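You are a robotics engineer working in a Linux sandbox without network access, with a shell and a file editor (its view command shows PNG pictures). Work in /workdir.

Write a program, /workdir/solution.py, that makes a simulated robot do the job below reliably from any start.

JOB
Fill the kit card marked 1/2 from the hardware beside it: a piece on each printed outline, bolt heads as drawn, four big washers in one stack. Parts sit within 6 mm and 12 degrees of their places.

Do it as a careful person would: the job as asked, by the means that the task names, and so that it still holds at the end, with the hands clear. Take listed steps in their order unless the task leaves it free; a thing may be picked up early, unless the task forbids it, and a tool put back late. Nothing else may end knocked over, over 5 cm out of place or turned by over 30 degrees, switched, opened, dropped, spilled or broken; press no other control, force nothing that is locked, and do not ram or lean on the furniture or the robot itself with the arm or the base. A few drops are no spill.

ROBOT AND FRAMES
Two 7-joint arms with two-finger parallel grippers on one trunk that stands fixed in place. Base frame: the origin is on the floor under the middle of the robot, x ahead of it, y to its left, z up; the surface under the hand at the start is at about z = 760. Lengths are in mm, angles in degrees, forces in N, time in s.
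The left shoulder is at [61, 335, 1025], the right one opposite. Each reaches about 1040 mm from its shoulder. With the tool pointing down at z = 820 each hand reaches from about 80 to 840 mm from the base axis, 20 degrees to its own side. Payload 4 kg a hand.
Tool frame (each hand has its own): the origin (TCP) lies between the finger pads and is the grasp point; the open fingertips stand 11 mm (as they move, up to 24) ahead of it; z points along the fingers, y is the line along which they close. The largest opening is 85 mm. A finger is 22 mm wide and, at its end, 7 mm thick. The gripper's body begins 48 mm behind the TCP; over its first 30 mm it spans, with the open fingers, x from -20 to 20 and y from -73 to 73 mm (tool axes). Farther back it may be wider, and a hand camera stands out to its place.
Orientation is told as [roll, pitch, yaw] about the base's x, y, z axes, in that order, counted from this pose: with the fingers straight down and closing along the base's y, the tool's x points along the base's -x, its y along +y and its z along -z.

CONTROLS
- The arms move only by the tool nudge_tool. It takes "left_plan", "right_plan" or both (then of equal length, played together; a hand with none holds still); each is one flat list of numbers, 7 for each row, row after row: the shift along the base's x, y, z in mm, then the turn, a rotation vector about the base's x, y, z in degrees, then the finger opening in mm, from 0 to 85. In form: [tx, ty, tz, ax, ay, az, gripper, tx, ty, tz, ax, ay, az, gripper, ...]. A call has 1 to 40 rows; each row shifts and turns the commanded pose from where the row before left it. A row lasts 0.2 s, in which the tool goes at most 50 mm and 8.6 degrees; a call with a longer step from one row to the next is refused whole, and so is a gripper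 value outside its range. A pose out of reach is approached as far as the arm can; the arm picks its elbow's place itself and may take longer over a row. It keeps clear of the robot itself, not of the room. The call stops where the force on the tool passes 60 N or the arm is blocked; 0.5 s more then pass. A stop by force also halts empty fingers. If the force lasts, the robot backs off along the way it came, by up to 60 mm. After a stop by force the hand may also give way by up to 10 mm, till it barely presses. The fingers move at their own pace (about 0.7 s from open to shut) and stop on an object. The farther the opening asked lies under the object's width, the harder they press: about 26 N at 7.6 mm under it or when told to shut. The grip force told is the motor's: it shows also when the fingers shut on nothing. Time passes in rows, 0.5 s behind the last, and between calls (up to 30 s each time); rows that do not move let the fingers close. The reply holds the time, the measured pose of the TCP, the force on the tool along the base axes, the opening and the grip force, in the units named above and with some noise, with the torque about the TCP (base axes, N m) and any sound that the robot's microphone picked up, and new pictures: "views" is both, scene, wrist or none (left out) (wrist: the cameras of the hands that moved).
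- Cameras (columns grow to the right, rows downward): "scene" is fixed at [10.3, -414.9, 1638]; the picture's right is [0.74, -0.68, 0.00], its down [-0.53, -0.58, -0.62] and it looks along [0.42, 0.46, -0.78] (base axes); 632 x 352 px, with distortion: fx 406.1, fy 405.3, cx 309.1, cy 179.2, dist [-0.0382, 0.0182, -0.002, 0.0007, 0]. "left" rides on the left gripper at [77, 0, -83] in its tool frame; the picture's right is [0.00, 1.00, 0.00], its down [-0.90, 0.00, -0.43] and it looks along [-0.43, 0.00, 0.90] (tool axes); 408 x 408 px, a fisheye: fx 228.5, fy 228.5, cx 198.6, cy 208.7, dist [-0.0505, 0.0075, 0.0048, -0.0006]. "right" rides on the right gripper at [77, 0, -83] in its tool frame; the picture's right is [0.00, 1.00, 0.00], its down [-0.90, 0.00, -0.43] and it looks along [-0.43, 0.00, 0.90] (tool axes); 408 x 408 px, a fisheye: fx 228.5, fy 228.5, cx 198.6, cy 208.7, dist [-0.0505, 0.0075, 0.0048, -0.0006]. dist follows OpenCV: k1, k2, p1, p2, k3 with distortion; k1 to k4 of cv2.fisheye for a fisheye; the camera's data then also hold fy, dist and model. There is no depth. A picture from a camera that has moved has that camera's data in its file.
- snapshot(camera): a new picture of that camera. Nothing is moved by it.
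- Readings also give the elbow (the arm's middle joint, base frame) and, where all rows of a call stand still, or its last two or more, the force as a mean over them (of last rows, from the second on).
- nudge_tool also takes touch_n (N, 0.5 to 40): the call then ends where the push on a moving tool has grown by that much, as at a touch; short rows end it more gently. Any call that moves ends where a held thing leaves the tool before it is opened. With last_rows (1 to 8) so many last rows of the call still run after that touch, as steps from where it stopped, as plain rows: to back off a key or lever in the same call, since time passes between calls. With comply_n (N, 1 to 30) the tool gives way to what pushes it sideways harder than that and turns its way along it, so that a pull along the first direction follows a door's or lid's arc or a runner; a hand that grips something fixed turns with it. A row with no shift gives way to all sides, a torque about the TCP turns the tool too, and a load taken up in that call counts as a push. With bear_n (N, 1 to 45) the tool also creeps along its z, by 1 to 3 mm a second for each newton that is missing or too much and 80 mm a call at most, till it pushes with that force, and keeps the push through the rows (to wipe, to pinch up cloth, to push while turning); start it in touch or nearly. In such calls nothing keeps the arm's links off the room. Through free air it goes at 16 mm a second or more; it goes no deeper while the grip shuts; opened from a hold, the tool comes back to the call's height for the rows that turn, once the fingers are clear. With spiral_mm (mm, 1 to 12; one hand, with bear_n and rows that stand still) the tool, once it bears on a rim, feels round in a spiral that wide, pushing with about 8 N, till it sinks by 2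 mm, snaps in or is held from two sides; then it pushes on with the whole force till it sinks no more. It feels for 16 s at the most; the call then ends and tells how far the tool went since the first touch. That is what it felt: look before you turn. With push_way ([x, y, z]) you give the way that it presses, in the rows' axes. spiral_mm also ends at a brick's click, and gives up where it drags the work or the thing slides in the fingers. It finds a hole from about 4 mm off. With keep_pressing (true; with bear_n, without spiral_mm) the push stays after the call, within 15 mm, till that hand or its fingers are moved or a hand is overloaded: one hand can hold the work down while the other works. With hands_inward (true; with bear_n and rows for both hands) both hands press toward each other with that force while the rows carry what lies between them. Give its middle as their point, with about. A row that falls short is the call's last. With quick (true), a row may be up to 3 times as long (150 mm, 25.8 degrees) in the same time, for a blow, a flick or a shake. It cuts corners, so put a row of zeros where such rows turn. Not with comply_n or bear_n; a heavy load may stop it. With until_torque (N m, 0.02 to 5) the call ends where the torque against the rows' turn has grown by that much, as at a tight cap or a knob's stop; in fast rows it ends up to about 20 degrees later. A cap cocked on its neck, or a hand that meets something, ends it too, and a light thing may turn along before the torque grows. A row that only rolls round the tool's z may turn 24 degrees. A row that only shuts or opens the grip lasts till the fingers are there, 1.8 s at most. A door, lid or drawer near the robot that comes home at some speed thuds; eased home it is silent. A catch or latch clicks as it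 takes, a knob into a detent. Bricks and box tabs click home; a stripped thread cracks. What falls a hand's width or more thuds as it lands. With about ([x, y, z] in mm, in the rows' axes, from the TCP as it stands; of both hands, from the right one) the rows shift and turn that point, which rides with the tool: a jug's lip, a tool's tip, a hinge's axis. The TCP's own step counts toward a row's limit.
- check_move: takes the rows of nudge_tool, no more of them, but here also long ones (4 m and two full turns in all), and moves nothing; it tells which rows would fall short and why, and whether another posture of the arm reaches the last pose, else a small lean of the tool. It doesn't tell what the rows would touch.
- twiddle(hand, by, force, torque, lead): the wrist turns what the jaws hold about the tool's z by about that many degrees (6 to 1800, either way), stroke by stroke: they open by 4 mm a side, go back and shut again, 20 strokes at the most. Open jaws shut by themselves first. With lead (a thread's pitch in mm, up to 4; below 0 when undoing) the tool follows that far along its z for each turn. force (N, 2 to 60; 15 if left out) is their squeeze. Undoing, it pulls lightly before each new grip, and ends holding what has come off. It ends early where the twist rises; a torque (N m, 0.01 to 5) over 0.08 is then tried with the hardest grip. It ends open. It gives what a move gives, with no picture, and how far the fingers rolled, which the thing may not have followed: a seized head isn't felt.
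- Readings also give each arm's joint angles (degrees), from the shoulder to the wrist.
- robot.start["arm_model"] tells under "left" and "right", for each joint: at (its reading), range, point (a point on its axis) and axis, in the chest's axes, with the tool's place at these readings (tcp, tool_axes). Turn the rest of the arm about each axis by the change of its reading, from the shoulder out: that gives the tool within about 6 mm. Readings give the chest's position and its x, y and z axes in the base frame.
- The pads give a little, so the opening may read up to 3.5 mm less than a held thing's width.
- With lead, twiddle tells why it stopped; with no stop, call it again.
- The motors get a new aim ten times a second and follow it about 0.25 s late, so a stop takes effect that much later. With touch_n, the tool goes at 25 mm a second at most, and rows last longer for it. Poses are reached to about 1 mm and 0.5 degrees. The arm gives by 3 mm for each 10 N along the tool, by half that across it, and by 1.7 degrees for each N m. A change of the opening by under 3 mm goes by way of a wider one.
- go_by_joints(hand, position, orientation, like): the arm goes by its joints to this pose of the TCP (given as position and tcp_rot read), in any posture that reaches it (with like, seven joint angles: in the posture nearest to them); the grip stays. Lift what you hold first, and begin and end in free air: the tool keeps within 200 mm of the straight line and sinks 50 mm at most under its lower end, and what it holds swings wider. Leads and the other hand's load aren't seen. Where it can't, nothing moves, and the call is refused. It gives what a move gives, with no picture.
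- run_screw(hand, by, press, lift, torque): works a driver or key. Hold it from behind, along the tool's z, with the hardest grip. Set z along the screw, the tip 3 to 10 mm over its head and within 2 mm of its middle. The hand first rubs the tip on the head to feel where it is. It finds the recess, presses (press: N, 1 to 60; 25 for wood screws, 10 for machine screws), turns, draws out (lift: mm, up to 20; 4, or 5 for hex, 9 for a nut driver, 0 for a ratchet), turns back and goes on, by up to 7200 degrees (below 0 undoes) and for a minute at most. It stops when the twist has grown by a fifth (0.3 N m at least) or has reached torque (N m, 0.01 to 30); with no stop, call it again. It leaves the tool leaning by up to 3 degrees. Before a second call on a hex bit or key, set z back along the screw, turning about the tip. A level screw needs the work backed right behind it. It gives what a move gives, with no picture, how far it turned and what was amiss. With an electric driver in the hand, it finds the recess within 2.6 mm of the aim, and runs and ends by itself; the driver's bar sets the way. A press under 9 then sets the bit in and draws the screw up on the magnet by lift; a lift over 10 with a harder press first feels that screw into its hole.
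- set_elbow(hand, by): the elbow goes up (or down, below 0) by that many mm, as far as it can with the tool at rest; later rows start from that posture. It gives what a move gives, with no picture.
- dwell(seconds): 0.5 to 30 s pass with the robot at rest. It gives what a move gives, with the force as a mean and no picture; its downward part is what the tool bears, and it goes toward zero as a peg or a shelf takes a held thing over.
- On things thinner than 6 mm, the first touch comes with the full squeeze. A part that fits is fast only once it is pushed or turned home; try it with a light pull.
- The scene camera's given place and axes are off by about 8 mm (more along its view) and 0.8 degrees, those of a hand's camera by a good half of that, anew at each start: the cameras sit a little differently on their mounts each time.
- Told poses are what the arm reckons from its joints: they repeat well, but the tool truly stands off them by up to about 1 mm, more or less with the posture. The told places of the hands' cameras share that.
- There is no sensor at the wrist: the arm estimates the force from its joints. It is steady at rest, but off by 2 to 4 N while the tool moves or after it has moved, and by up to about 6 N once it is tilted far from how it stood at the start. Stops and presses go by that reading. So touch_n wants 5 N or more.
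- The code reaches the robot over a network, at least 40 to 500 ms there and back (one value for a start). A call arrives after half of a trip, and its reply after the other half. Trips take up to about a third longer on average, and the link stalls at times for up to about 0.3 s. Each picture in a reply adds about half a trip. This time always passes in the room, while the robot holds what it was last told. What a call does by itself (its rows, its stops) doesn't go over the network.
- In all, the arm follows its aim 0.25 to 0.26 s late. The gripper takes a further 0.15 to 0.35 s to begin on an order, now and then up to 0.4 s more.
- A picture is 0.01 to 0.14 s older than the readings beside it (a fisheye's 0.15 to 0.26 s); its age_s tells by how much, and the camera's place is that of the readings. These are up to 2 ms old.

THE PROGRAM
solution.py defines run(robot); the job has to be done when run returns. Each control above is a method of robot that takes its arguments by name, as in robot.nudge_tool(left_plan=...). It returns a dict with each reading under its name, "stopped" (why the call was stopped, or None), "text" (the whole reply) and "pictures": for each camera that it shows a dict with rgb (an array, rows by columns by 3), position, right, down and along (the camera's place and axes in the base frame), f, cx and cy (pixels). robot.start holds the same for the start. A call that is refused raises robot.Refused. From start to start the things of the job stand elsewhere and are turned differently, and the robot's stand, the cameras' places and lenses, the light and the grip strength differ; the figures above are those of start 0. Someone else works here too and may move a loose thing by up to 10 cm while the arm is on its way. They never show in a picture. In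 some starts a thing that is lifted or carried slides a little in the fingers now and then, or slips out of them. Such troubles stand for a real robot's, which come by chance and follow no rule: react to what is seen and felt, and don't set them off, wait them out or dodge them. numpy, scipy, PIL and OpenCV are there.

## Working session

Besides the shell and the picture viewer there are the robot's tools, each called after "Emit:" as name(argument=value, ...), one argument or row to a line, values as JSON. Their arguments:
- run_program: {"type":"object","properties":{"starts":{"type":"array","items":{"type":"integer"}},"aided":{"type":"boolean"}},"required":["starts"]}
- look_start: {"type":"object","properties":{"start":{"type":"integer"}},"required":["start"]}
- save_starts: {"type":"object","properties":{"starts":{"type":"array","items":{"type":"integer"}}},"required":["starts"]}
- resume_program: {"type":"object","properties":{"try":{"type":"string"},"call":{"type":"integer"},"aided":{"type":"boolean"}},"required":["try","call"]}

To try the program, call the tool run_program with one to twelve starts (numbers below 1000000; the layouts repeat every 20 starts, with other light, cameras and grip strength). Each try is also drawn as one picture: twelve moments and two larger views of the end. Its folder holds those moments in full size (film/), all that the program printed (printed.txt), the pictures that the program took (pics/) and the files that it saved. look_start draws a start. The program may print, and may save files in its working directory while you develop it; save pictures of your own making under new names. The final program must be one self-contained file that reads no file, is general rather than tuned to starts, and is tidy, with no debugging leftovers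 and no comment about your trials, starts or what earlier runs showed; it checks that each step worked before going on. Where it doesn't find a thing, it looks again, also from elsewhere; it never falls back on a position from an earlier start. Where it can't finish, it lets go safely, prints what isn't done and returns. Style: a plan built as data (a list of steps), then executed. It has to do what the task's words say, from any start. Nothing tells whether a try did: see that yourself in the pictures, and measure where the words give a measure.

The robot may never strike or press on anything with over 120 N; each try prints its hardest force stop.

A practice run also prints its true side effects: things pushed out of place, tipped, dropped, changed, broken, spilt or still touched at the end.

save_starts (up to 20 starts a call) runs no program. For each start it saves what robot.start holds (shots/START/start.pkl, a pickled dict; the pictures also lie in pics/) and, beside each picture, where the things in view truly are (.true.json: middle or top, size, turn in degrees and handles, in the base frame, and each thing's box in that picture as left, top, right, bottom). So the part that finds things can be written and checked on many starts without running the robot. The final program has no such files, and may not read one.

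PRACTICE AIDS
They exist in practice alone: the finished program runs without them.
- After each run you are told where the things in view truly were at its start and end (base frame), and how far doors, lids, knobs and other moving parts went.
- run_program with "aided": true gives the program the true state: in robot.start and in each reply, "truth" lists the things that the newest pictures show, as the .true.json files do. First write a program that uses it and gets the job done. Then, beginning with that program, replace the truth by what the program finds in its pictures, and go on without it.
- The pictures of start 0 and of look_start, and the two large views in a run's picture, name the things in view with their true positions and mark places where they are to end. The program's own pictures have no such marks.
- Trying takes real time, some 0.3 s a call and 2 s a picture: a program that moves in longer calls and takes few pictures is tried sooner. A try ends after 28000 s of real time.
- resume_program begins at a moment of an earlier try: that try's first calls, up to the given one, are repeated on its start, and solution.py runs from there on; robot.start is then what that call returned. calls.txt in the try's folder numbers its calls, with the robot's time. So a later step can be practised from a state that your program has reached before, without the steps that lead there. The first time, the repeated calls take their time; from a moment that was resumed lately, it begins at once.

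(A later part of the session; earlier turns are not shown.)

View /workdir/v/a.png

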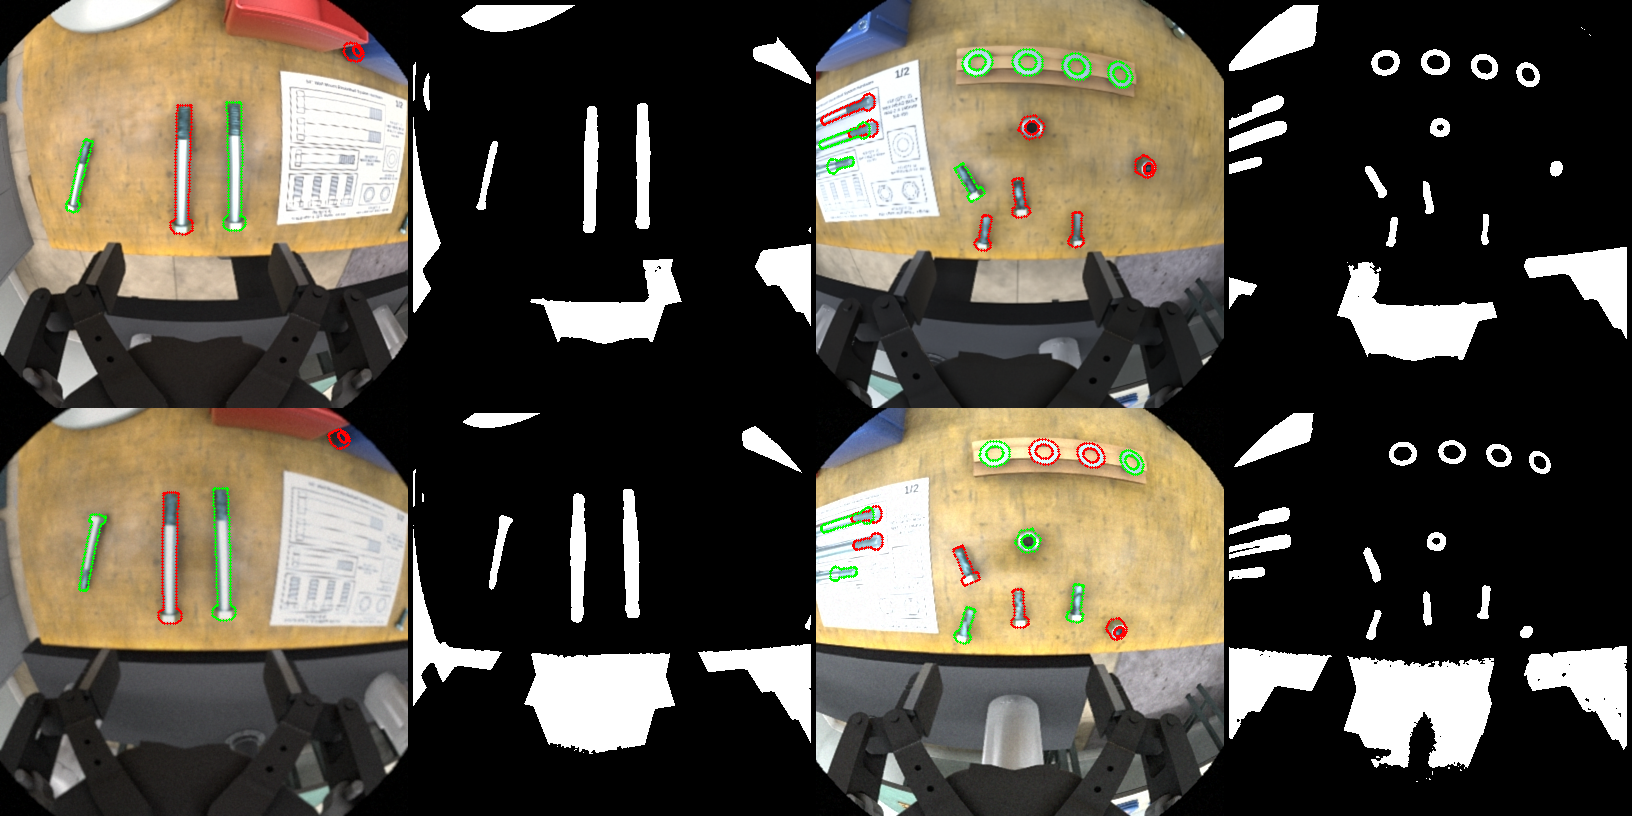

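```bash
cd /workdir && ls && ls src runs && cat src/a_head.py src/b_view.py
```

```text
aided1.py
cal0.py
cardavg.npy
dev.py
lib0.py
mounts.pkl
pics
runs
shots
solution.py
src
start0
survey.py
t_card.py
t_det.py
t_fit.py
t_w.py
v
runs:
002_start1
003_start0
003_start1
004_start0
005_start0
005_start1
005_start4
006_start0
007_start0
008_start0

src:
a_head.py
b_view.py
c_card.py
d_parts.py
"""Fill kit card 1/2 with the bolts, nuts and washers that lie beside it.

The hand cameras are calibrated on the card's print, and parts are found by fitting their
outlines to the pictures. The job is a list of steps (make_plan) that Job.execute carries out.
Lengths are in mm, angles in degrees, places in the base frame.
"""
import itertools
from collections import namedtuple
from dataclasses import dataclass, replace

import cv2
import numpy as np
from scipy.optimize import least_squares
from scipy.spatial.transform import Rotation

# ---------------------------------------------------------------- the kit

BENCH_Z = 760.0
CARD_Z = BENCH_Z + 3.0
RIDGE_Z = BENCH_Z + 20.0  # top of the strip that carries the washers
CARD_HALF = np.array([119.0, 100.0])

# The boxes printed on card 1/2, in the card's own axes: left, bottom, right, top.
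CARD_BOXES = [(-107.8, 11.1, 59.2, 80.1), (-107.8, -22.8, 5.4, 6.2), (-107.8, -79.6, 8.4, -28.7),
              (22.3, -79.6, 105.1, -44.6), (66.1, -22.8, 107.1, 18.2)]

# What to expect on crossing an edge outward, as weights for: redder, lighter, and any change
# of light that is not a printed line.
UNSEEN = (0.0, 0.0, 0.0)
BORDER = (1.0, 0.0, 0.5)
HOLE = (-1.0, 0.0, 0.5)
LIGHTER = (0.0, 1.5, 0.0)
INTO_WALL = (-0.5, -1.0, 0.0)
OUT_OF_WALL = (0.5, 1.0, 0.0)

# drums: the convex pieces along a part's axis (a bolt's runs from head to tip), each as
#     (sides, corner radius, from, to).
# border: the kind of edge round the drums.
# rings: further circles, as (radius, height, edge on the camera's side, edge on the far side).
# rest, droop: height of the middle and slope of the axis of a part that lies on a flat surface.
# width, hold: size between the fingers, and where along a bolt they take it.
# period: the turn after which the part looks the same.
Kind = namedtuple("Kind", "name drums border rings rest droop width hold period")


def bolt(name, length, shank, head, head_height, droop, hold):
    neck = head_height - length / 2
    drums = ((6, head / np.sqrt(3), -length / 2, neck), (20, shank / 2, neck, length / 2))
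    rest = shank / 2 + length / 2 * np.sin(np.radians(droop)) - 0.2
    return Kind(name, drums, BORDER, (), rest, droop, shank, hold, 360)


THICK = bolt("thick bolt", 150, 16, 24, 10, droop=1.7, hold=-6)
HANDLE = bolt("handle bolt", 97.5, 12, 18, 7.5, droop=2, hold=-4.5)
STUBBY = bolt("stubby bolt", 42.5, 12, 18, 7.5, droop=5.5, hold=2)
NUT = Kind("lock nut", ((6, 13.9, -7.5, 4), (24, 11.4, 4, 7.5)), BORDER, ((7, 7.5, LIGHTER, LIGHTER),),
           rest=8, droop=0, width=24, hold=0, period=60)
WASHER = Kind("washer", ((32, 15.1, -1.5, 1.5),), UNSEEN, ((15.1, 1.5, BORDER, BORDER), (8.5, 1.5, HOLE, HOLE)),
              rest=1.5, droop=0, width=30, hold=0, period=30)


def stack(count):
    """Washers on the white card show by their darker walls. The pose is the top washer's."""
    foot = 1.5 - 3 * count
    rings = ((15.1, foot, OUT_OF_WALL, UNSEEN), (15.1, 1.5, INTO_WALL, (0.3, 0.0, 0.5)),
             (8.5, 1.5, (0.0, 0.5, 0.3), OUT_OF_WALL))
    return WASHER._replace(drums=((32, 15.1, foot, 1.5),), rings=rings, rest=-foot)


# A printed outline: place and turn in the card's axes, and the layer in a stack.
Slot = namedtuple("Slot", "name kind u v turn layer")
SLOTS = ([Slot(f"thick bolt {i + 1}", THICK, -24, v, 0, 0) for i, v in enumerate((63, 29))]
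         + [Slot("handle bolt", HANDLE, -51, -8, 0, 0)]
         + [Slot(f"stubby bolt {i + 1}", STUBBY, -93 + 29 * i, -54, 90, 0) for i in range(4)]
         + [Slot(f"lock nut {i + 1}", NUT, u, -62, 0, 0) for i, u in enumerate((43, 85))]
         + [Slot(f"washer {i + 1}", WASHER, 87, -2, 0, i) for i in range(4)])


# ---------------------------------------------------------------- geometry

def wrap(angle, period=360.0):
    return (angle + period / 2) % period - period / 2


def heading(angle):
    return np.array([np.cos(np.radians(angle)), np.sin(np.radians(angle))])


def bearing(vector):
    return np.degrees(np.arctan2(vector[1], vector[0]))


def distance(a, b):
    """Distance seen from above."""
    return float(np.hypot(a[0] - b[0], a[1] - b[1]))


def rotation(pose):
    """A pose is [x, y, z, roll, pitch, yaw]; several may be given as rows."""
    return Rotation.from_euler("xyz", np.asarray(pose, float)[..., 3:], degrees=True)


def to_base(pose, points):
    pose = np.asarray(pose, float)
    return points @ np.swapaxes(rotation(pose).as_matrix(), -1, -2) + pose[..., None, :3]


def to_local(pose, points):
    return (points - pose[:3]) @ rotation(pose).as_matrix()


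def box_corners(low, high):
    return np.array(list(itertools.product(*zip(low, high))), float)


def climb(score, pose, reach, step, rounds=3):
    """The best pose on a grid round the given one, refined on finer grids, and its score."""
    pose, reach, step = (np.array(a, float) for a in (pose, reach, step))
    for _ in range(rounds + 1):
        counts = np.round(reach / step).astype(int)
        axes = [np.arange(-n, n + 1) * s for n, s in zip(counts, step)]
        poses = pose + np.stack(np.meshgrid(*axes), -1).reshape(-1, 6)
        scores = np.concatenate([score(poses[i:i + 1000]) for i in range(0, len(poses), 1000)])
        pose = poses[scores.argmax()]
        step = step / 2
        reach = np.where(counts > 0, step * (2 if np.count_nonzero(counts) < 4 else 1), 0)
    return pose, float(scores.max())


def fingertip(opening):
    """How far the fingertips stand ahead of the TCP; they swing on an arc."""
    return min(24.0, np.sqrt(57.5 ** 2 - max(0.0, opening / 2 - 5.5) ** 2) - 33.0)


def hand_boxes(opening):
    """The fingers and their links as boxes round the TCP, in the axes of an upright hand at yaw 0."""
    half, tip = opening / 2, -fingertip(opening)
    left = [((-11, half, tip), (11, half + 7.5, tip + 38)),
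            ((-14, half, tip + 32), (14, half + 27, tip + 55)),
            ((-20, 0.5 * half, tip + 55), (20, 0.6 * half + 44, tip + 72)),
            ((-20, 0, tip + 72), (20, 0.25 * half + 62, 100))]
    right = [((low[0], -high[1], low[2]), (high[0], -low[1], high[2])) for low, high in left]
    return np.array(left + right, float)


# ---------------------------------------------------------------- pictures

def lookup(image, pixels):
    """Bilinear samples at pixels (..., 2); zero outside the image."""
    grid = pixels.reshape(-1, pixels.shape[-2], 2).astype(np.float32)
    values = cv2.remap(image, grid, None, cv2.INTER_LINEAR)
    return values.reshape(pixels.shape[:-1] + image.shape[2:])


def disc(size):
    return cv2.getStructuringElement(cv2.MORPH_ELLIPSE, (size, size))


def blur(image, sigma):
    return cv2.GaussianBlur(image, (0, 0), sigma)


def fill_hull(image, pixels, value):
    hull = cv2.convexHull(np.round(pixels * 16).astype(np.int32))
    cv2.fillConvexPoly(image, hull, value, shift=4)


def level_grid(centre, half, cell, z):
    """Points of a level square; columns run along x and rows along y."""
    steps = np.arange(-half, half + cell / 2, cell)
    x, y = np.meshgrid(centre[0] + steps, centre[1] + steps)
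    return np.stack([x, y, np.full_like(x, z)], -1)


class View:
    """One picture of a hand camera, with its geometry and the maps that the searches use."""

    def __init__(self, reply, side, mount):
        self.picture = reply["pictures"][side]
        self.focal = np.array([self.picture["f"], self.picture["fy"]])
        self.centre = np.array([self.picture["cx"], self.picture["cy"]])
        self.set_mount(mount)
        self.colour = np.log(np.asarray(self.picture["rgb"], np.float32) + 10)
        self.light = self.colour.mean(2)
        self.redness = self.colour[..., 0] - self.colour[..., 1]  # zinc has less than wood or card
        unprinted = cv2.morphologyEx(self.light, cv2.MORPH_CLOSE, disc(5))
        self.clear = self._clear_pixels(reply, side)
        self.ink = blur(np.minimum(unprinted - self.light, 0.4), 1.0) * self.clear
        slopes = [cv2.Sobel(blur(image, 0.7), cv2.CV_32F, *order) / 8
                  for image in (self.redness, self.light, unprinted) for order in ((1, 0), (0, 1))]
        self.slopes = np.dstack(slopes) * self.clear[..., None]

    def set_mount(self, mount):
        """Correct the told camera pose by a shift and a rotation vector in the camera's axes."""
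        told = np.stack([self.picture[key] for key in ("right", "down", "along")], 1)
        self.position = np.asarray(self.picture["position"]) + told @ mount[:3]
        self.axes = told @ Rotation.from_rotvec(mount[3:], degrees=True).as_matrix()

    def _clear_pixels(self, reply, side):
        """1 where neither the hand nor the rim of the lens hides the bench."""
        rows, columns = np.indices(self.light.shape)
        radius = np.hypot(columns - self.centre[0], rows - self.centre[1]) / self.focal[0]
        hidden = ((radius > 0.85) & (self.light < np.log(18))).astype(np.uint8)
        hand = np.r_[reply[side + "_position"], reply[side + "_tcp_rot"]]
        for low, high in hand_boxes(reply[side + "_gripper_width"]):
            fill_hull(hidden, self.project(to_base(hand, box_corners(low, high))), 1)
        hidden[[0, -1]] = hidden[:, [0, -1]] = 1
        return 1 - cv2.dilate(hidden, disc(9)).astype(np.float32)

    def _stretch(self, angle):
        return np.polyval([*self.picture["dist"][::-1], 1.0], angle * angle)

    def project(self, points):
        rays = (points - self.position) @ self.axes
        across = np.hypot(rays[..., 0], rays[..., 1]) + 1e-9
        angle = np.minimum(np.arctan2(across, rays[..., 2]), 1.6)
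        return self.centre + self.focal * rays[..., :2] * (angle * self._stretch(angle) / across)[..., None]

    def on_level(self, pixels, z):
        """Where the rays through the pixels meet the height z."""
        offsets = (pixels - self.centre) / self.focal
        angle = radius = np.linalg.norm(offsets, axis=-1, keepdims=True) + 1e-9
        for _ in range(8):
            angle = radius / self._stretch(angle)
        rays = np.concatenate([offsets / radius * np.sin(angle), np.cos(angle)], -1) @ self.axes.T
        return self.position + rays * (z - self.position[2]) / rays[..., 2:]

    def slide(self, point, z):
        """The point at height z that looks the same from this camera."""
        ray = point - self.position
        return self.position + ray * (z - self.position[2]) / ray[2]

    def sees(self, points):
        return lookup(self.clear, self.project(points)) > 0.99
```

```bash
cd /workdir && cat src/c_card.py src/d_parts.py
```

```text
# ---------------------------------------------------------------- the card

def box_line_points():
    """Points along the printed boxes, and the direction across the line at each."""
    points, normals = [], []
    for left, bottom, right, top in CARD_BOXES:
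        for u in np.arange(left + 4, right - 3, 5):
            points += [(u, bottom, 0), (u, top, 0)]
            normals += [(0, 1, 0)] * 2
        for v in np.arange(bottom + 4, top - 3, 4):
            points += [(left, v, 0), (right, v, 0)]
            normals += [(1, 0, 0)] * 2
    return np.array(points, float), np.array(normals, float)


LINE_POINTS, LINE_NORMALS = box_line_points()


def off_card(card, points):
    """How far points lie outside the card's edge; negative on the card."""
    return (np.abs(to_local(card, points)[..., :2]) - CARD_HALF).max(-1)


def trace_lines(view, card, reach):
    """Which of the box points have a dark line within reach, and that line's pixels."""
    step, flank = 0.2, 9
    across = np.arange(-reach - flank * step, reach + (flank + 0.5) * step, step)
    along = LINE_NORMALS[:, None, None, [1, 0, 2]] * np.linspace(-2, 2, 5)[:, None]
    points = LINE_POINTS[:, None, None] + LINE_NORMALS[:, None, None] * across[:, None, None] + along
    pixels = view.project(to_base(card, points.reshape(len(points), -1, 3)))
    light = lookup(view.light, pixels).reshape(points.shape[:3]).mean(2)
    before, line, after = light[:, :-2 * flank], light[:, flank:-flank], light[:, 2 * flank:]
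    best = (before + after - 2 * line).argmax(1)
    rows = np.arange(len(best))
    depth = (np.minimum(before, after) - line)[rows, best]
    found = ((depth > 0.04) & (np.abs(before - after)[rows, best] < 0.3) & (best > 0)
             & (best < line.shape[1] - 1) & (lookup(view.clear, pixels).min(1) > 0.99))
    return found, pixels.reshape(*points.shape[:3], 2)[rows, best + flank, 2][found]


def line_errors(view, card, found, pixels):
    seen = to_local(card, view.on_level(pixels, card[2]))
    return ((seen - LINE_POINTS[found]) * LINE_NORMALS[found]).sum(1)


def fit_card(view, guess, calibrated=True):
    """The card's pose near a guess, and the share of the printed lines in view that agree with it."""
    def ink(poses):
        return lookup(view.ink, view.project(to_base(poses, LINE_POINTS[::3]))).mean(1)

    card, _ = climb(ink, guess, [7.5, 7.5, 0 if calibrated else 8, 0, 0, 3], [1.5, 1.5, 4, 1, 1, 1], rounds=1)
    free = np.eye(6)[[0, 1, 5] if calibrated else [0, 1, 2, 5]]
    found, pixels = trace_lines(view, card, 2.0)
    if found.sum() < 30:
        return card, 0.0
    fit = least_squares(lambda x: line_errors(view, card + x @ free, found, pixels), np.zeros(len(free)),
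                        loss="cauchy", f_scale=0.3)
    card = card + fit.x @ free
    agreeing = LINE_NORMALS[found][np.abs(fit.fun) < 0.7].sum(0)[:2]
    in_view = LINE_NORMALS[view.sees(to_base(card, LINE_POINTS))].sum(0)[:2]
    return card, float((agreeing / np.maximum(in_view, 35)).min())


def white_rectangles(view, count=3):
    """Poses of the likeliest card-sized white patches, the best first."""
    cell = 4.0
    grid = level_grid(view.position, 560, cell, CARD_Z)
    pixels = view.project(grid)
    clear = lookup(view.clear, pixels)
    colour = lookup(view.colour, pixels)
    warmth = colour[..., 0] - colour[..., 2]
    bright = np.percentile(colour[..., 2][clear > 0.5], 98)
    neutral = np.median(warmth[(clear > 0.5) & (colour[..., 2] > bright - 0.25)])
    white = np.clip((colour[..., 2] - bright + 0.8) / 0.4, 0, 1) * (np.abs(warmth - neutral) < 0.22)
    evidence = ((2 * white - 1) * clear).astype(np.float32)
    patch = level_grid((0, 0), 184, cell, 0.0)
    turns = np.arange(0, 180, 3)
    scores = []
    for turn in turns:
        outside = off_card(np.array([0, 0, 0, 0, 0, turn], float), patch)
        kernel = np.select([outside < -16, outside < 0, outside < 16], [0.3, 1.0, -1.0], 0.0)
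        scores.append(cv2.filter2D(evidence, -1, kernel.astype(np.float32), borderType=cv2.BORDER_CONSTANT))
    best, best_turn = np.max(scores, 0), turns[np.argmax(scores, 0)]
    for _ in range(count):
        peak = np.unravel_index(best.argmax(), best.shape)
        yield np.r_[grid[peak], 0, 0, best_turn[peak]]
        best[np.linalg.norm(grid - grid[peak], axis=-1) < 60] = -np.inf


def find_card(view, last=None, calibrated=True, needed=0.45):
    """The card's pose, or None where no patch in view bears the print of card 1/2."""
    if last is not None:
        card, share = fit_card(view, last, calibrated)
        if share >= needed:
            return card
    for patch in white_rectangles(view):
        fits = [fit_card(view, patch + [0, 0, 0, 0, 0, flip], calibrated) for flip in (0, 180)]
        card, share = max(fits, key=lambda fit: fit[1])
        if share >= needed:
            return card
    return None


def calibrate_mount(views, cards):
    """The camera mount and card pose that make the views agree, and the worst view's error."""
    free = np.eye(6)[[0, 1, 5]]
    first = np.r_[cards[0][:2], CARD_Z, 0, 0, cards[0][5]]
    prior = np.r_[[0.05] * 3, [0.5] * 3]

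    def errors(x):
        for view in views:
            view.set_mount(x[:6])
        return [line_errors(view, first + x[6:] @ free, *trace) for view, trace in zip(views, traces)]

    x = np.zeros(9)
    for loss in ("soft_l1", "cauchy"):
        traces = [trace_lines(view, card, 1.6) for view, card in zip(views, cards)]
        if min(found.sum() for found, _ in traces) < 60:
            return x[:6], first, np.inf
        x = least_squares(lambda x: np.concatenate(errors(x) + [x[:6] * prior]), x, loss=loss, f_scale=0.3).x
        worst = max(np.percentile(np.abs(error), 80) for error in errors(x))
        cards = [first + x[6:] @ free] * len(views)
    return x[:6], cards[0], worst


# ---------------------------------------------------------------- the parts

SURE = 1.4  # edge score from which a fit counts as a part


@dataclass(eq=False)
class Part:
    kind: Kind
    pose: np.ndarray
    score: float = 0.0


def is_bolt(kind):
    return kind.period == 360


def resting_pose(kind, place, yaw, surface):
    return np.array([place[0], place[1], surface + kind.rest, 0, kind.droop, yaw], float)


def circle(kind, sides, radius, level):
    """Corners of a regular polygon round the part's axis, in the part's axes."""
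    a, b = radius * heading(np.arange(sides) * 360 / sides)
    level = np.full(sides, float(level))
    return np.stack([level, a, b] if is_bolt(kind) else [a, b, level], 1)


def drum_corners(kind):
    return [np.vstack([circle(kind, sides, radius, end) for end in ends]) for sides, radius, *ends in kind.drums]


def outline(view, kind, pose):
    """Points on the part's visible edges (in its own axes), their outward directions in the
    picture, and weights that give the edges along and across a bolt an equal say."""
    def pixels(points):
        return view.project(to_base(pose, points))

    sight = Rotation.align_vectors([[0, 0, 1]], [pose[:3] - view.position])[0]

    def flat(points):
        rays = sight.apply(to_base(pose, points) - view.position)
        return (200 * rays[:, :2] / rays[:, 2:]).astype(np.float32)

    hulls = [corners[cv2.convexHull(flat(corners), returnPoints=False)[:, 0]] for corners in drum_corners(kind)]
    loops = [(hull, kind.border, kind.border, [h for h in hulls if h is not hull]) for hull in hulls]
    loops += [(circle(kind, 32, radius, level), near, far, []) for radius, level, near, far in kind.rings]
    camera = to_local(pose, view.position)
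    points, normals, weights, edges = [], [], [], []
    for corners, near, far, covers in loops:
        sides = np.roll(corners, -1, 0) - corners
        counts = np.ceil(np.linalg.norm(sides, axis=1) / 3.5).astype(int)
        steps = np.repeat(sides / counts[:, None], counts, 0)
        loop = corners[0] + np.cumsum(steps, 0) - steps / 2
        tangents = pixels(loop + steps / 2) - pixels(loop - steps / 2)
        lengths = np.linalg.norm(tangents, axis=1) + 1e-9
        winding = np.sign(cv2.contourArea(flat(corners), oriented=True))
        edge = np.where(((camera - loop) * loop)[:, :2].sum(1, keepdims=True) > 0, near, far)
        shown = edge.any(1)
        for cover in map(flat, covers):
            shown &= [cv2.pointPolygonTest(cover, tuple(map(float, p)), False) < 0 for p in flat(loop)]
        points.append(loop[shown])
        normals.append((winding * tangents[:, ::-1] * [1, -1] / lengths[:, None])[shown])
        weights.append(lengths[shown])
        edges.append(edge[shown])
    points, normals, weights, edges = map(np.concatenate, (points, normals, weights, edges))
    if is_bolt(kind):
        (_, _, _, neck), (_, _, _, tip) = kind.drums
        groups = np.digitize(points[:, 0], [neck + 0.1, tip - 0.1])
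        weights = weights * (np.array([0.4, 0.4, 0.2]) / np.maximum(np.bincount(groups, weights, 3), 1))[groups]
    return points, normals, edges * weights[:, None] / weights.sum()


def edge_scorer(views, kind, pose):
    """A function that rates poses near the given one by how well their edges show in the views."""
    outlines = [outline(view, kind, pose) for view in views]

    def score(poses):
        total = 0.0
        for view, (points, normals, weights) in zip(views, outlines):
            slopes = lookup(view.slopes, view.project(to_base(poses, points)))
            across = slopes[..., 0::2] * normals[:, :1] + slopes[..., 1::2] * normals[:, 1:]
            tint, light, unprinted = np.moveaxis(np.arcsinh(across / [0.012, 0.04, 0.04]), -1, 0)
            cues = (tint, light, np.abs(unprinted))
            total = total + sum(cue @ weight for cue, weight in zip(cues, weights.T))
        return total / len(views)

    return score


def fit_part(views, guess, reach, rise=0.0):
    """The part refitted within reach of the guess, and within rise of its height."""
    kind, pose = guess.kind, guess.pose
    length = kind.drums[-1][3] - kind.drums[0][2]
    swing, swing_step = (min(16, 150 * reach / length), 150 / length) if is_bolt(kind) else (0, 1)
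    fits = []
    for height in pose[2] + np.arange(-rise, rise + 0.1, 1.5):
        start = np.r_[views[0].slide(pose[:3], height) if len(views) == 1 else (*pose[:2], height), pose[3:]]
        fits.append(climb(edge_scorer(views, kind, start), start, [reach, reach, 0, 0, 0, swing],
                          [1, 1, 1, 1, 1, swing_step], rounds=2))
    pose = max(fits, key=lambda fit: fit[1])[0]
    turns = range(-30, 30, 2) if kind is NUT else [0]
    starts = [pose + [0, 0, 0, 0, 0, turn] for turn in turns]
    fits = [climb(edge_scorer(views, kind, start), start, [0.8, 0.8, 0, 0, 0, swing and swing_step],
                  [0.4, 0.4, 1, 1, 1, swing_step / 2], rounds=2) for start in starts]
    return Part(kind, *max(fits, key=lambda fit: fit[1]))


def surface_points(part):
    """Points all over a part, a few mm apart."""
    rings = [circle(part.kind, min(sides, 12), radius, level) for sides, radius, start, end in part.kind.drums
             for level in np.linspace(start, end, int((end - start) / 6) + 2)]
    return to_base(part.pose, np.vstack(rings))


def metal_pixels(view, card):
    """1 where the picture is greyer than the wooden bench or, on the card, greener than the card."""
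    pixels = np.moveaxis(np.indices(view.light.shape)[::-1], 0, -1)
    ground = view.on_level(pixels, CARD_Z)
    near = (view.clear > 0) & (np.linalg.norm((ground - view.position)[..., :2], axis=-1) < 300)
    paper = off_card(card, ground) < 3
    warmth = blur(view.colour[..., 0] - view.colour[..., 2], 0.7)
    redness = blur(view.redness, 1.2)
    metal = np.zeros_like(near)
    if (near & ~paper).any():
        metal |= ~paper & (warmth < np.percentile(warmth[near & ~paper], 70) - 0.5)
    if (near & paper).any():
        metal |= paper & (redness < np.percentile(redness[near & paper], 55) - 0.05)
    return (metal & (view.clear > 0)).astype(np.uint8)


def likely_places(blob, grid, kind):
    """Where the kind's footprint covers a blob best, as (place, yaw); both ways round for a bolt."""
    cell = grid[0, 1, 0] - grid[0, 0, 0]
    half = np.array([kind.drums[-1][3], kind.width / 2]) if is_bolt(kind) else np.full(2, kind.width / 2)
    if blob.sum() * cell ** 2 < half.prod():
        return []
    patch = level_grid((0, 0), cell * np.ceil((half[0] + 5) / cell), cell, 0.0)[..., :2]
    best = (0.3, None, None)
    for yaw in np.arange(0, 180, 250 / half[0]) if is_bolt(kind) else [0]:
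        local = np.abs(patch @ np.stack([heading(yaw), heading(yaw + 90)], 1))
        outside = (local - half).max(-1) if is_bolt(kind) else np.abs(np.hypot(*local.T).T - half[0] + 3.5) - 3.5
        inside, band = outside < 0, (outside > 1.5) & (outside < 5) & (local.max(-1) > 8)
        kernel = (inside / inside.sum() - 0.5 * band / band.sum()).astype(np.float32)
        cover = cv2.filter2D(blob.astype(np.float32), -1, kernel, borderType=cv2.BORDER_CONSTANT)
        if cover.max() > best[0]:
            best = (cover.max(), grid[np.unravel_index(cover.argmax(), cover.shape)], yaw)
    _, place, yaw = best
    return [] if place is None else [(place, yaw + flip) for flip in ((0, 180) if is_bolt(kind) else (0,))]


def guesses_for(view, card, blob, grid):
    for kind in (THICK, HANDLE, STUBBY, NUT, WASHER):
        for place, yaw in likely_places(blob, grid, kind):
            on_card = off_card(card, place) < 0
            for surface in [CARD_Z] if on_card else [BENCH_Z, RIDGE_Z] if kind is WASHER else [BENCH_Z]:
                look = stack(1) if kind is WASHER and on_card else kind
                yield Part(look, resting_pose(kind, view.slide(place, surface + kind.rest), yaw, surface))


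def detect_parts(view, card, known=()):
    """The kit's parts in the picture, apart from the known ones. Heaps and bins are passed over."""
    cell = 1.5
    metal = metal_pixels(view, card)
    grid = level_grid(view.position, 1.35 * (view.position[2] - BENCH_Z), cell, BENCH_Z + 12)
    pixels = view.project(grid)

    def erase(part):
        cover = np.zeros_like(metal)
        for corners in drum_corners(part.kind):
            fill_hull(cover, view.project(to_base(part.pose, corners)), 1)
        metal[cv2.dilate(cover, disc(7)) > 0] = 0

    for part in known:
        erase(part)
    joined = cv2.morphologyEx(lookup(metal, pixels), cv2.MORPH_CLOSE, disc(3))
    count, labels, stats, _ = cv2.connectedComponentsWithStats(joined)
    parts = []
    for label in range(1, count):
        left, top, width, height, area = stats[label]
        if not 120 < area * cell ** 2 < 7000:
            continue
        window = np.s_[max(top - 8, 0):top + height + 8, max(left - 8, 0):left + width + 8]
        for _ in range(4):
            blob = (labels[window] == label) & (lookup(metal, pixels[window]) > 0)
            fits = [fit_part([view], guess, 6) for guess in guesses_for(view, card, blob, grid[window])]
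            fits = [fit for fit in fits if fit.score > SURE]
            if not fits:
                break
            parts.append(max(fits, key=lambda fit: (fit.score - 1) * max(fit.kind.drums[-1][3], 20) ** 0.5))
            erase(parts[-1])
    return parts


def bin_points(view):
    """Points that fill the blue and red bins, and what these hide."""
    grid = level_grid(view.position, 300, 3.0, BENCH_Z)
    pixels = view.project(grid)
    red, green, blue = np.moveaxis(lookup(view.colour, pixels), -1, 0)
    bins = ((blue - green > 0.35) | (red - green > 0.65)) & (lookup(view.clear, pixels) > 0.99)
    bins = cv2.morphologyEx(bins.astype(np.uint8), cv2.MORPH_OPEN, disc(9))
    rim = cv2.dilate(bins, disc(3)) > bins
    return np.vstack([grid[rim][::2] + [0, 0, height] for height in (30, 50, 70, 90)])
```

```bash
cd /workdir && cat aided1.py dev.py lib0.py t_det.py
```

```text
import numpy as np, pickle, itertools
from collections import namedtuple
from scipy.spatial.transform import Rotation as Rot
Pose=namedtuple('Pose','at yaw roll pitch',defaults=(0.,0.))
SH={'left':np.array([60,330,1025.]),'right':np.array([60,-330,1025.])}
def wrap(a,p=360): return (a+p/2)%p-p/2
def turn(p): return Rot.from_euler('xyz',[p.roll,p.pitch,p.yaw],degrees=True)
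def unit(a): return np.array([np.cos(np.radians(a)),np.sin(np.radians(a))])
SLOTS=[('thick pivot bolt',-24,63,0),('thick pivot bolt',-24,29,0),('handle bolt',-51,-8,0)]+[('stubby bolt',u,-54,90) for u in(-93,-64,-35,-6)]+[('big lock nut',43,-62,0),('big lock nut',85,-62,0)]+[('big washer',87,-2,0)]*4
K={'thick pivot bolt':(16,-6),'handle bolt':(12,-4.5),'stubby bolt':(12,1.5),'big lock nut':(24,0),'big washer':(30,0)}
def run(robot):
    log=[('start',robot.start)]; out=open('out.txt','w')
    try: job(robot,log,out)
    finally: pickle.dump(log,open('log.pkl','wb'))
def job(robot,log,out):
    class Arm:
        def __init__(s,h):
            s.h=h; r=robot.start; at=np.array(r[h+'_position']); j=r[h+'_joint angles'][6]
            y=s.bearing(at)+180+(-j if h=='left' else j)
            s.aim=Pose(at,y+wrap(r[h+'_tcp_rot'][2]-y)); s.g=85
        def bearing(s,at): return np.degrees(np.arctan2(at[1]-SH[s.h][1],at[0]-60))
        def move(s,tag,*poses,g=None,look=False,step=45,rest=2,**k):
            if g is not None: s.g=g
            rows=[]; a=s.aim; h=s.h
            for b in poses:
                A=np.r_[a.at,a[1:]];B=np.r_[b.at,b[1:]]
                n=int(max(1,np.ceil(np.linalg.norm((B-A)[:3])/step),np.ceil(np.linalg.norm((B-A)[3:])/8.2)))
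                w=np.r_[.5,np.ones(n-1),.5]/n; pa=a
                for t in np.cumsum(w):
                    c=A+(B-A)*t; pb=Pose(c[:3],*c[3:]); rows.append([*(pb.at-pa.at),*(turn(pb)*turn(pa).inv()).as_rotvec(degrees=True),s.g]); pa=pb
                a=pb
            rows+=[[0]*6+[s.g]]*rest
            for i in range(0,len(rows),40):
                r=robot.nudge_tool(**{h+'_plan':[float(x) for x in np.ravel(rows[i:i+40])]},views='wrist' if look and i+40>=len(rows) else 'none',**k)
            e=np.array(r[h+'_position'])-a.at; s.aim=a
            if r['stopped'] or np.linalg.norm(e)>3:
                q=r[h+'_tcp_rot']; s.aim=Pose(a.at+e,a.yaw+wrap(q[2]-a.yaw),q[0],q[1])
            print(len(log),tag,h,r['time_s'],a.at.round(0),round(a.yaw),'err',e.round(1),r.get(h+'_mean force',r[h+'_contact_force']),r[h+'_gripper_width'],r[h+'_gripper_force'],r[h+'_joint angles'][3::3],r['stopped'] or '',[(k,v) for k,v in r.items() if 'sound' in k or 'heard' in k] or '',file=out,flush=True)
            log.append((tag,r)); return r
    arms={h:Arm(h) for h in SH}
    st={}
    def card(r):
        for t in r.get('truth',[]):
            if 'card' in t['name']: st['c']=np.array(t['centre'][:2]); st['y']=t['yaw']
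    card(robot.start); c=st['c']
    def slotpose(sl): return st['c']+unit(st['y'])*sl[1]+unit(st['y']+90)*sl[2], st['y']+sl[3]
    def park(h): arms[h].move('park',Pose(np.array([360,SH[h][1]*1.2,1000.]),180))
    park('right')
    nw=0
    for h,sg in(('left',1),('right',-1)):
        arm=arms[h]
        for yaw,z,off in((180,920,-30),(100,850,15),(260,850,15)):
            card(arm.move('calib',Pose(np.r_[st['c']+unit(yaw)*-off+[-10,0],z],yaw),look=True))
        parts=[]
        for dy in(220,380):
            r=arm.move('survey',Pose(np.r_[c+[-40,sg*dy],930],180),look=True); card(r)
            for t in r['truth']:
                if t['name'] in K and not any(np.linalg.norm(np.subtract(t['centre'],q['centre']))<5 for q in parts): parts.append(t)
        slots=[s for s in SLOTS if (s[0][0] in 'th')==(h=='left')]
        slots.sort(key=lambda s: round(sg*(unit(st['y'])[1]*s[1])/5) if h=='right' else -slotpose(s)[0][0])
        for sl in slots:
            name=sl[0]; width,off=K[name]
            cand=[t for t in parts if t['name']==name]
            if not cand: continue
            t=min(cand,key=lambda t:abs(t['centre'][1]-c[1])); parts.remove(t)
            def plan(t):
                xy,sy=slotpose(sl); py=t['yaw']; best=None
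                if 'washer' in name: gs=[0,180]; ss=range(0,360,30); py=-90 if t['centre'][2]<775 else py
                elif 'nut' in name: gs=ss=range(0,360,60)
                else: gs=[0,180]; ss=[0]
                z0=761.5; z1=764.7
                if 'washer' in name: z0=max(760.3,t['foot_top_z'][0]-1.5); z1=763.5+3*nw
                for g,s,pitch in itertools.product(gs,ss,(0,-6,6,-12,12,-18,18)):
                    ps=[];cost=abs(pitch)*20
                    for p,y,z in((np.array(t['centre'][:2]),py,z0),(xy,sy+s,z1)):
                        tip=np.r_[p+unit(y)*off,z+11*abs(np.sin(np.radians(pitch)))]; b=arm.bearing(tip)+180; Y=b+wrap(y+g-b)
                        up=turn(Pose(0,Y,0,pitch)).apply([0,0,1]); ps.append(Pose(tip+24*up,Y,0,pitch))
                        d=np.linalg.norm(tip+333.5*up-SH[h]); cost+=1000*max(0,250-d,d-725)+3*max(0,abs(Y-b)-130)
                    cost+=abs(ps[0].yaw-ps[1].yaw)+.3*abs(ps[0].yaw-arm.aim.yaw)
                    if best is None or cost<best[0]: best=(cost,*ps)
                return best[1:]
            def hov(p,z=832): return p._replace(at=np.r_[p.at[:2],z])
            a,b=plan(t)
            r=arm.move('hover '+name,hov(a),g=60,look=True); card(r)
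            t=min([q for q in r['truth'] if q['name']==name] or [t],key=lambda q:np.linalg.norm(np.subtract(q['centre'],t['centre'])))
            a,b=plan(t)
            arm.move('pre',hov(a,822),g=width+16)
            arm.move('down',a,touch_n=10,step=5,rest=1)
            arm.move('shut',g=0,rest=1)
            arm.move('lift '+name,hov(a),step=20,look=True)
            r=arm.move('carry '+name,hov(b),look=True); c0=st['c']; card(r)
            b=b._replace(at=b.at+np.r_[st['c']-c0,0])
            arm.move('pre',hov(b,b.at[2]+15),rest=0)
            arm.move('set',b,touch_n=8,step=3,rest=1)
            arm.move('open',g=width+7,rest=1)
            arm.move('up',hov(b),step=20,rest=0)
            r=arm.move('check '+name,g=70,rest=1,look=True); card(r)
            xy,sy=slotpose(sl)
            for q in r['truth']:
                if q['name']==name and np.linalg.norm(q['centre'][:2]-xy)<20: print('   RESULT',name,(q['centre'][:2]-xy).round(1),q['centre'][2],wrap(q['yaw']-sy,60 if 'nut' in name else 360),q['tilt'],file=out)
        for yaw,z,off in((180,880,-20),(100,850,15),(260,850,15)):
            card(arm.move('final',Pose(np.r_[st['c']+unit(yaw)*-off+[-10,0],z],yaw),g=85,look=True))
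        park(h)
import glob,pickle,time,os
for f in sorted(glob.glob('/workdir/src/[a-y]_*.py')): exec(compile(open(f).read(),f,'exec'))
from lib0 import save,grid as mosaic
np.set_printoptions(suppress=True,precision=1,linewidth=200)
def load(r): return pickle.load(open(f'/workdir/runs/{r}/log.pkl','rb'))
def tcard(T):
    t=[t for t in T if 'pivot hardware card' in t['name']]
    return np.array([*t[0]['centre'][:2],763,0,0,t[0]['yaw']]) if t else None
def cerr(c,t): return None if c is None or t is None else np.array([c[0]-t[0],c[1]-t[1],wrap(c[5]-t[5])])
TN={'thick pivot bolt':THICK,'handle bolt':HANDLE,'stubby bolt':STUBBY,'big lock nut':NUT,'big washer':WASHER}
def tparts(T):
    out=[]
    for t in T:
        if t['name'] in TN:
            k=TN[t['name']]; z=t['centre'][2]
            levels=np.array([760,763,766,769,772,780] if k is WASHER else [760,763])+k.rest
            zz=levels[np.abs(levels-z).argmin()]
            if abs(zz-z)<1.3 and abs(t['tilt']-k.droop)<2: out.append(Part(k,np.array([*t['centre'][:2],zz,0,k.droop,t['yaw']])))
    return out
def draw(v,parts,c=None,half=45,f=4,cols=((255,0,0),(0,255,0))):
    im=cv2.resize(np.ascontiguousarray(v.picture['rgb']),None,fx=f,fy=f,interpolation=cv2.INTER_CUBIC)
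    for i,p in enumerate(parts):
        for q in v.project(to_base(p.pose,outline(v,p.kind,p.pose)[0])): cv2.circle(im,tuple(np.round((q+.5)*f-.5).astype(int).tolist()),1,cols[i%len(cols)],-1)
    if c is None: return im
    c=v.project(c[:3]); return cv2.getRectSubPix(im,(2*half*f,2*half*f),tuple(c*f))
import numpy as np, cv2, pickle
def project(p,P):
    P=np.asarray(P,float); d=P-p['position']
    x=d@p['right'];y=d@p['down'];z=d@p['along']
    k=p['dist']
    if p['model']=='fisheye':
        r=np.hypot(x,y)+1e-9; th=np.arctan2(r,z); t2=th*th
        s=th*(1+t2*(k[0]+t2*(k[1]+t2*(k[2]+t2*k[3]))))/r
        return np.stack([p['cx']+p['f']*x*s,p['cy']+p['fy']*y*s],-1)
    x=x/z;y=y/z;r2=x*x+y*y;s=1+r2*(k[0]+r2*(k[1]+r2*k[4]))
    return np.stack([p['cx']+p['f']*(x*s+2*k[2]*x*y+k[3]*(r2+2*x*x)),p['cy']+p['fy']*(y*s+k[2]*(r2+2*y*y)+2*k[3]*x*y)],-1)
def ortho(p,c,yaw,w,h,z,res):
    u,v=np.meshgrid((np.arange(int(w/res))+.5)*res-w/2,h/2-(np.arange(int(h/res))+.5)*res)
    a=np.radians(yaw)
    P=np.stack([c[0]+u*np.cos(a)-v*np.sin(a),c[1]+u*np.sin(a)+v*np.cos(a),u*0+z],-1)
    m=project(p,P).astype(np.float32)
    return cv2.remap(p['rgb'],m[...,0],m[...,1],cv2.INTER_CUBIC)
def save(n,im): cv2.imwrite('/workdir/v/'+n+'.png',im[...,::-1] if im.ndim==3 else im)
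def grid(ims,n):
    ims=list(ims)
    while len(ims)%n: ims.append(ims[0]*0)
    return np.vstack([np.hstack(ims[i:i+n]) for i in range(0,len(ims),n)])
from dev import *
M=pickle.load(open('mounts.pkl','rb')); ims=[]
for run in ['005_start0','005_start1','005_start4']:
    for i,(tag,r) in enumerate(load(run)):
        if tag[:5] not in('surve','hover','final'): continue
        h=list(r['pictures'])[0]; v=View(r,h,M[run,h][0]); c=M[run,h][1]; t0=time.time()
        D=detect_parts(v,c); T=tparts(r['truth']); o=[]
        T2=[t for t in T if v.sees(surface_points(t)).all()]
        miss=[t.kind.name for t in T2 if not any(distance(t.pose,d.pose)<4 and d.kind.name==t.kind.name for d in D)]
        bad=[(d.kind.name,round(d.score,1),round(v.sees(surface_points(d)).mean(),1).item()) for d in D if not any(distance(t.pose,d.pose)<4 and d.kind.name==t.kind.name and (not is_bolt(d.kind) or abs(wrap(d.pose[5]-t.pose[5]))<8) for t in T)]
        if (miss and tag!='final') or bad or tag=='survey': print(run[4:],i,tag[:8],len(D),round(min([d.score for d in D]+[9]),1),'miss',miss,'bad',bad,round(time.time()-t0,1),bin_points(v)[:,0].min(initial=999).round() if tag=='survey' else '')
        if tag=='survey' and len(ims)<8 and i%2 and run[-1]!='1': ims+=[draw(v,D,f=1),np.dstack([metal_pixels(v,c)*255]*3)]
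save('a',mosaic(ims,4))
```

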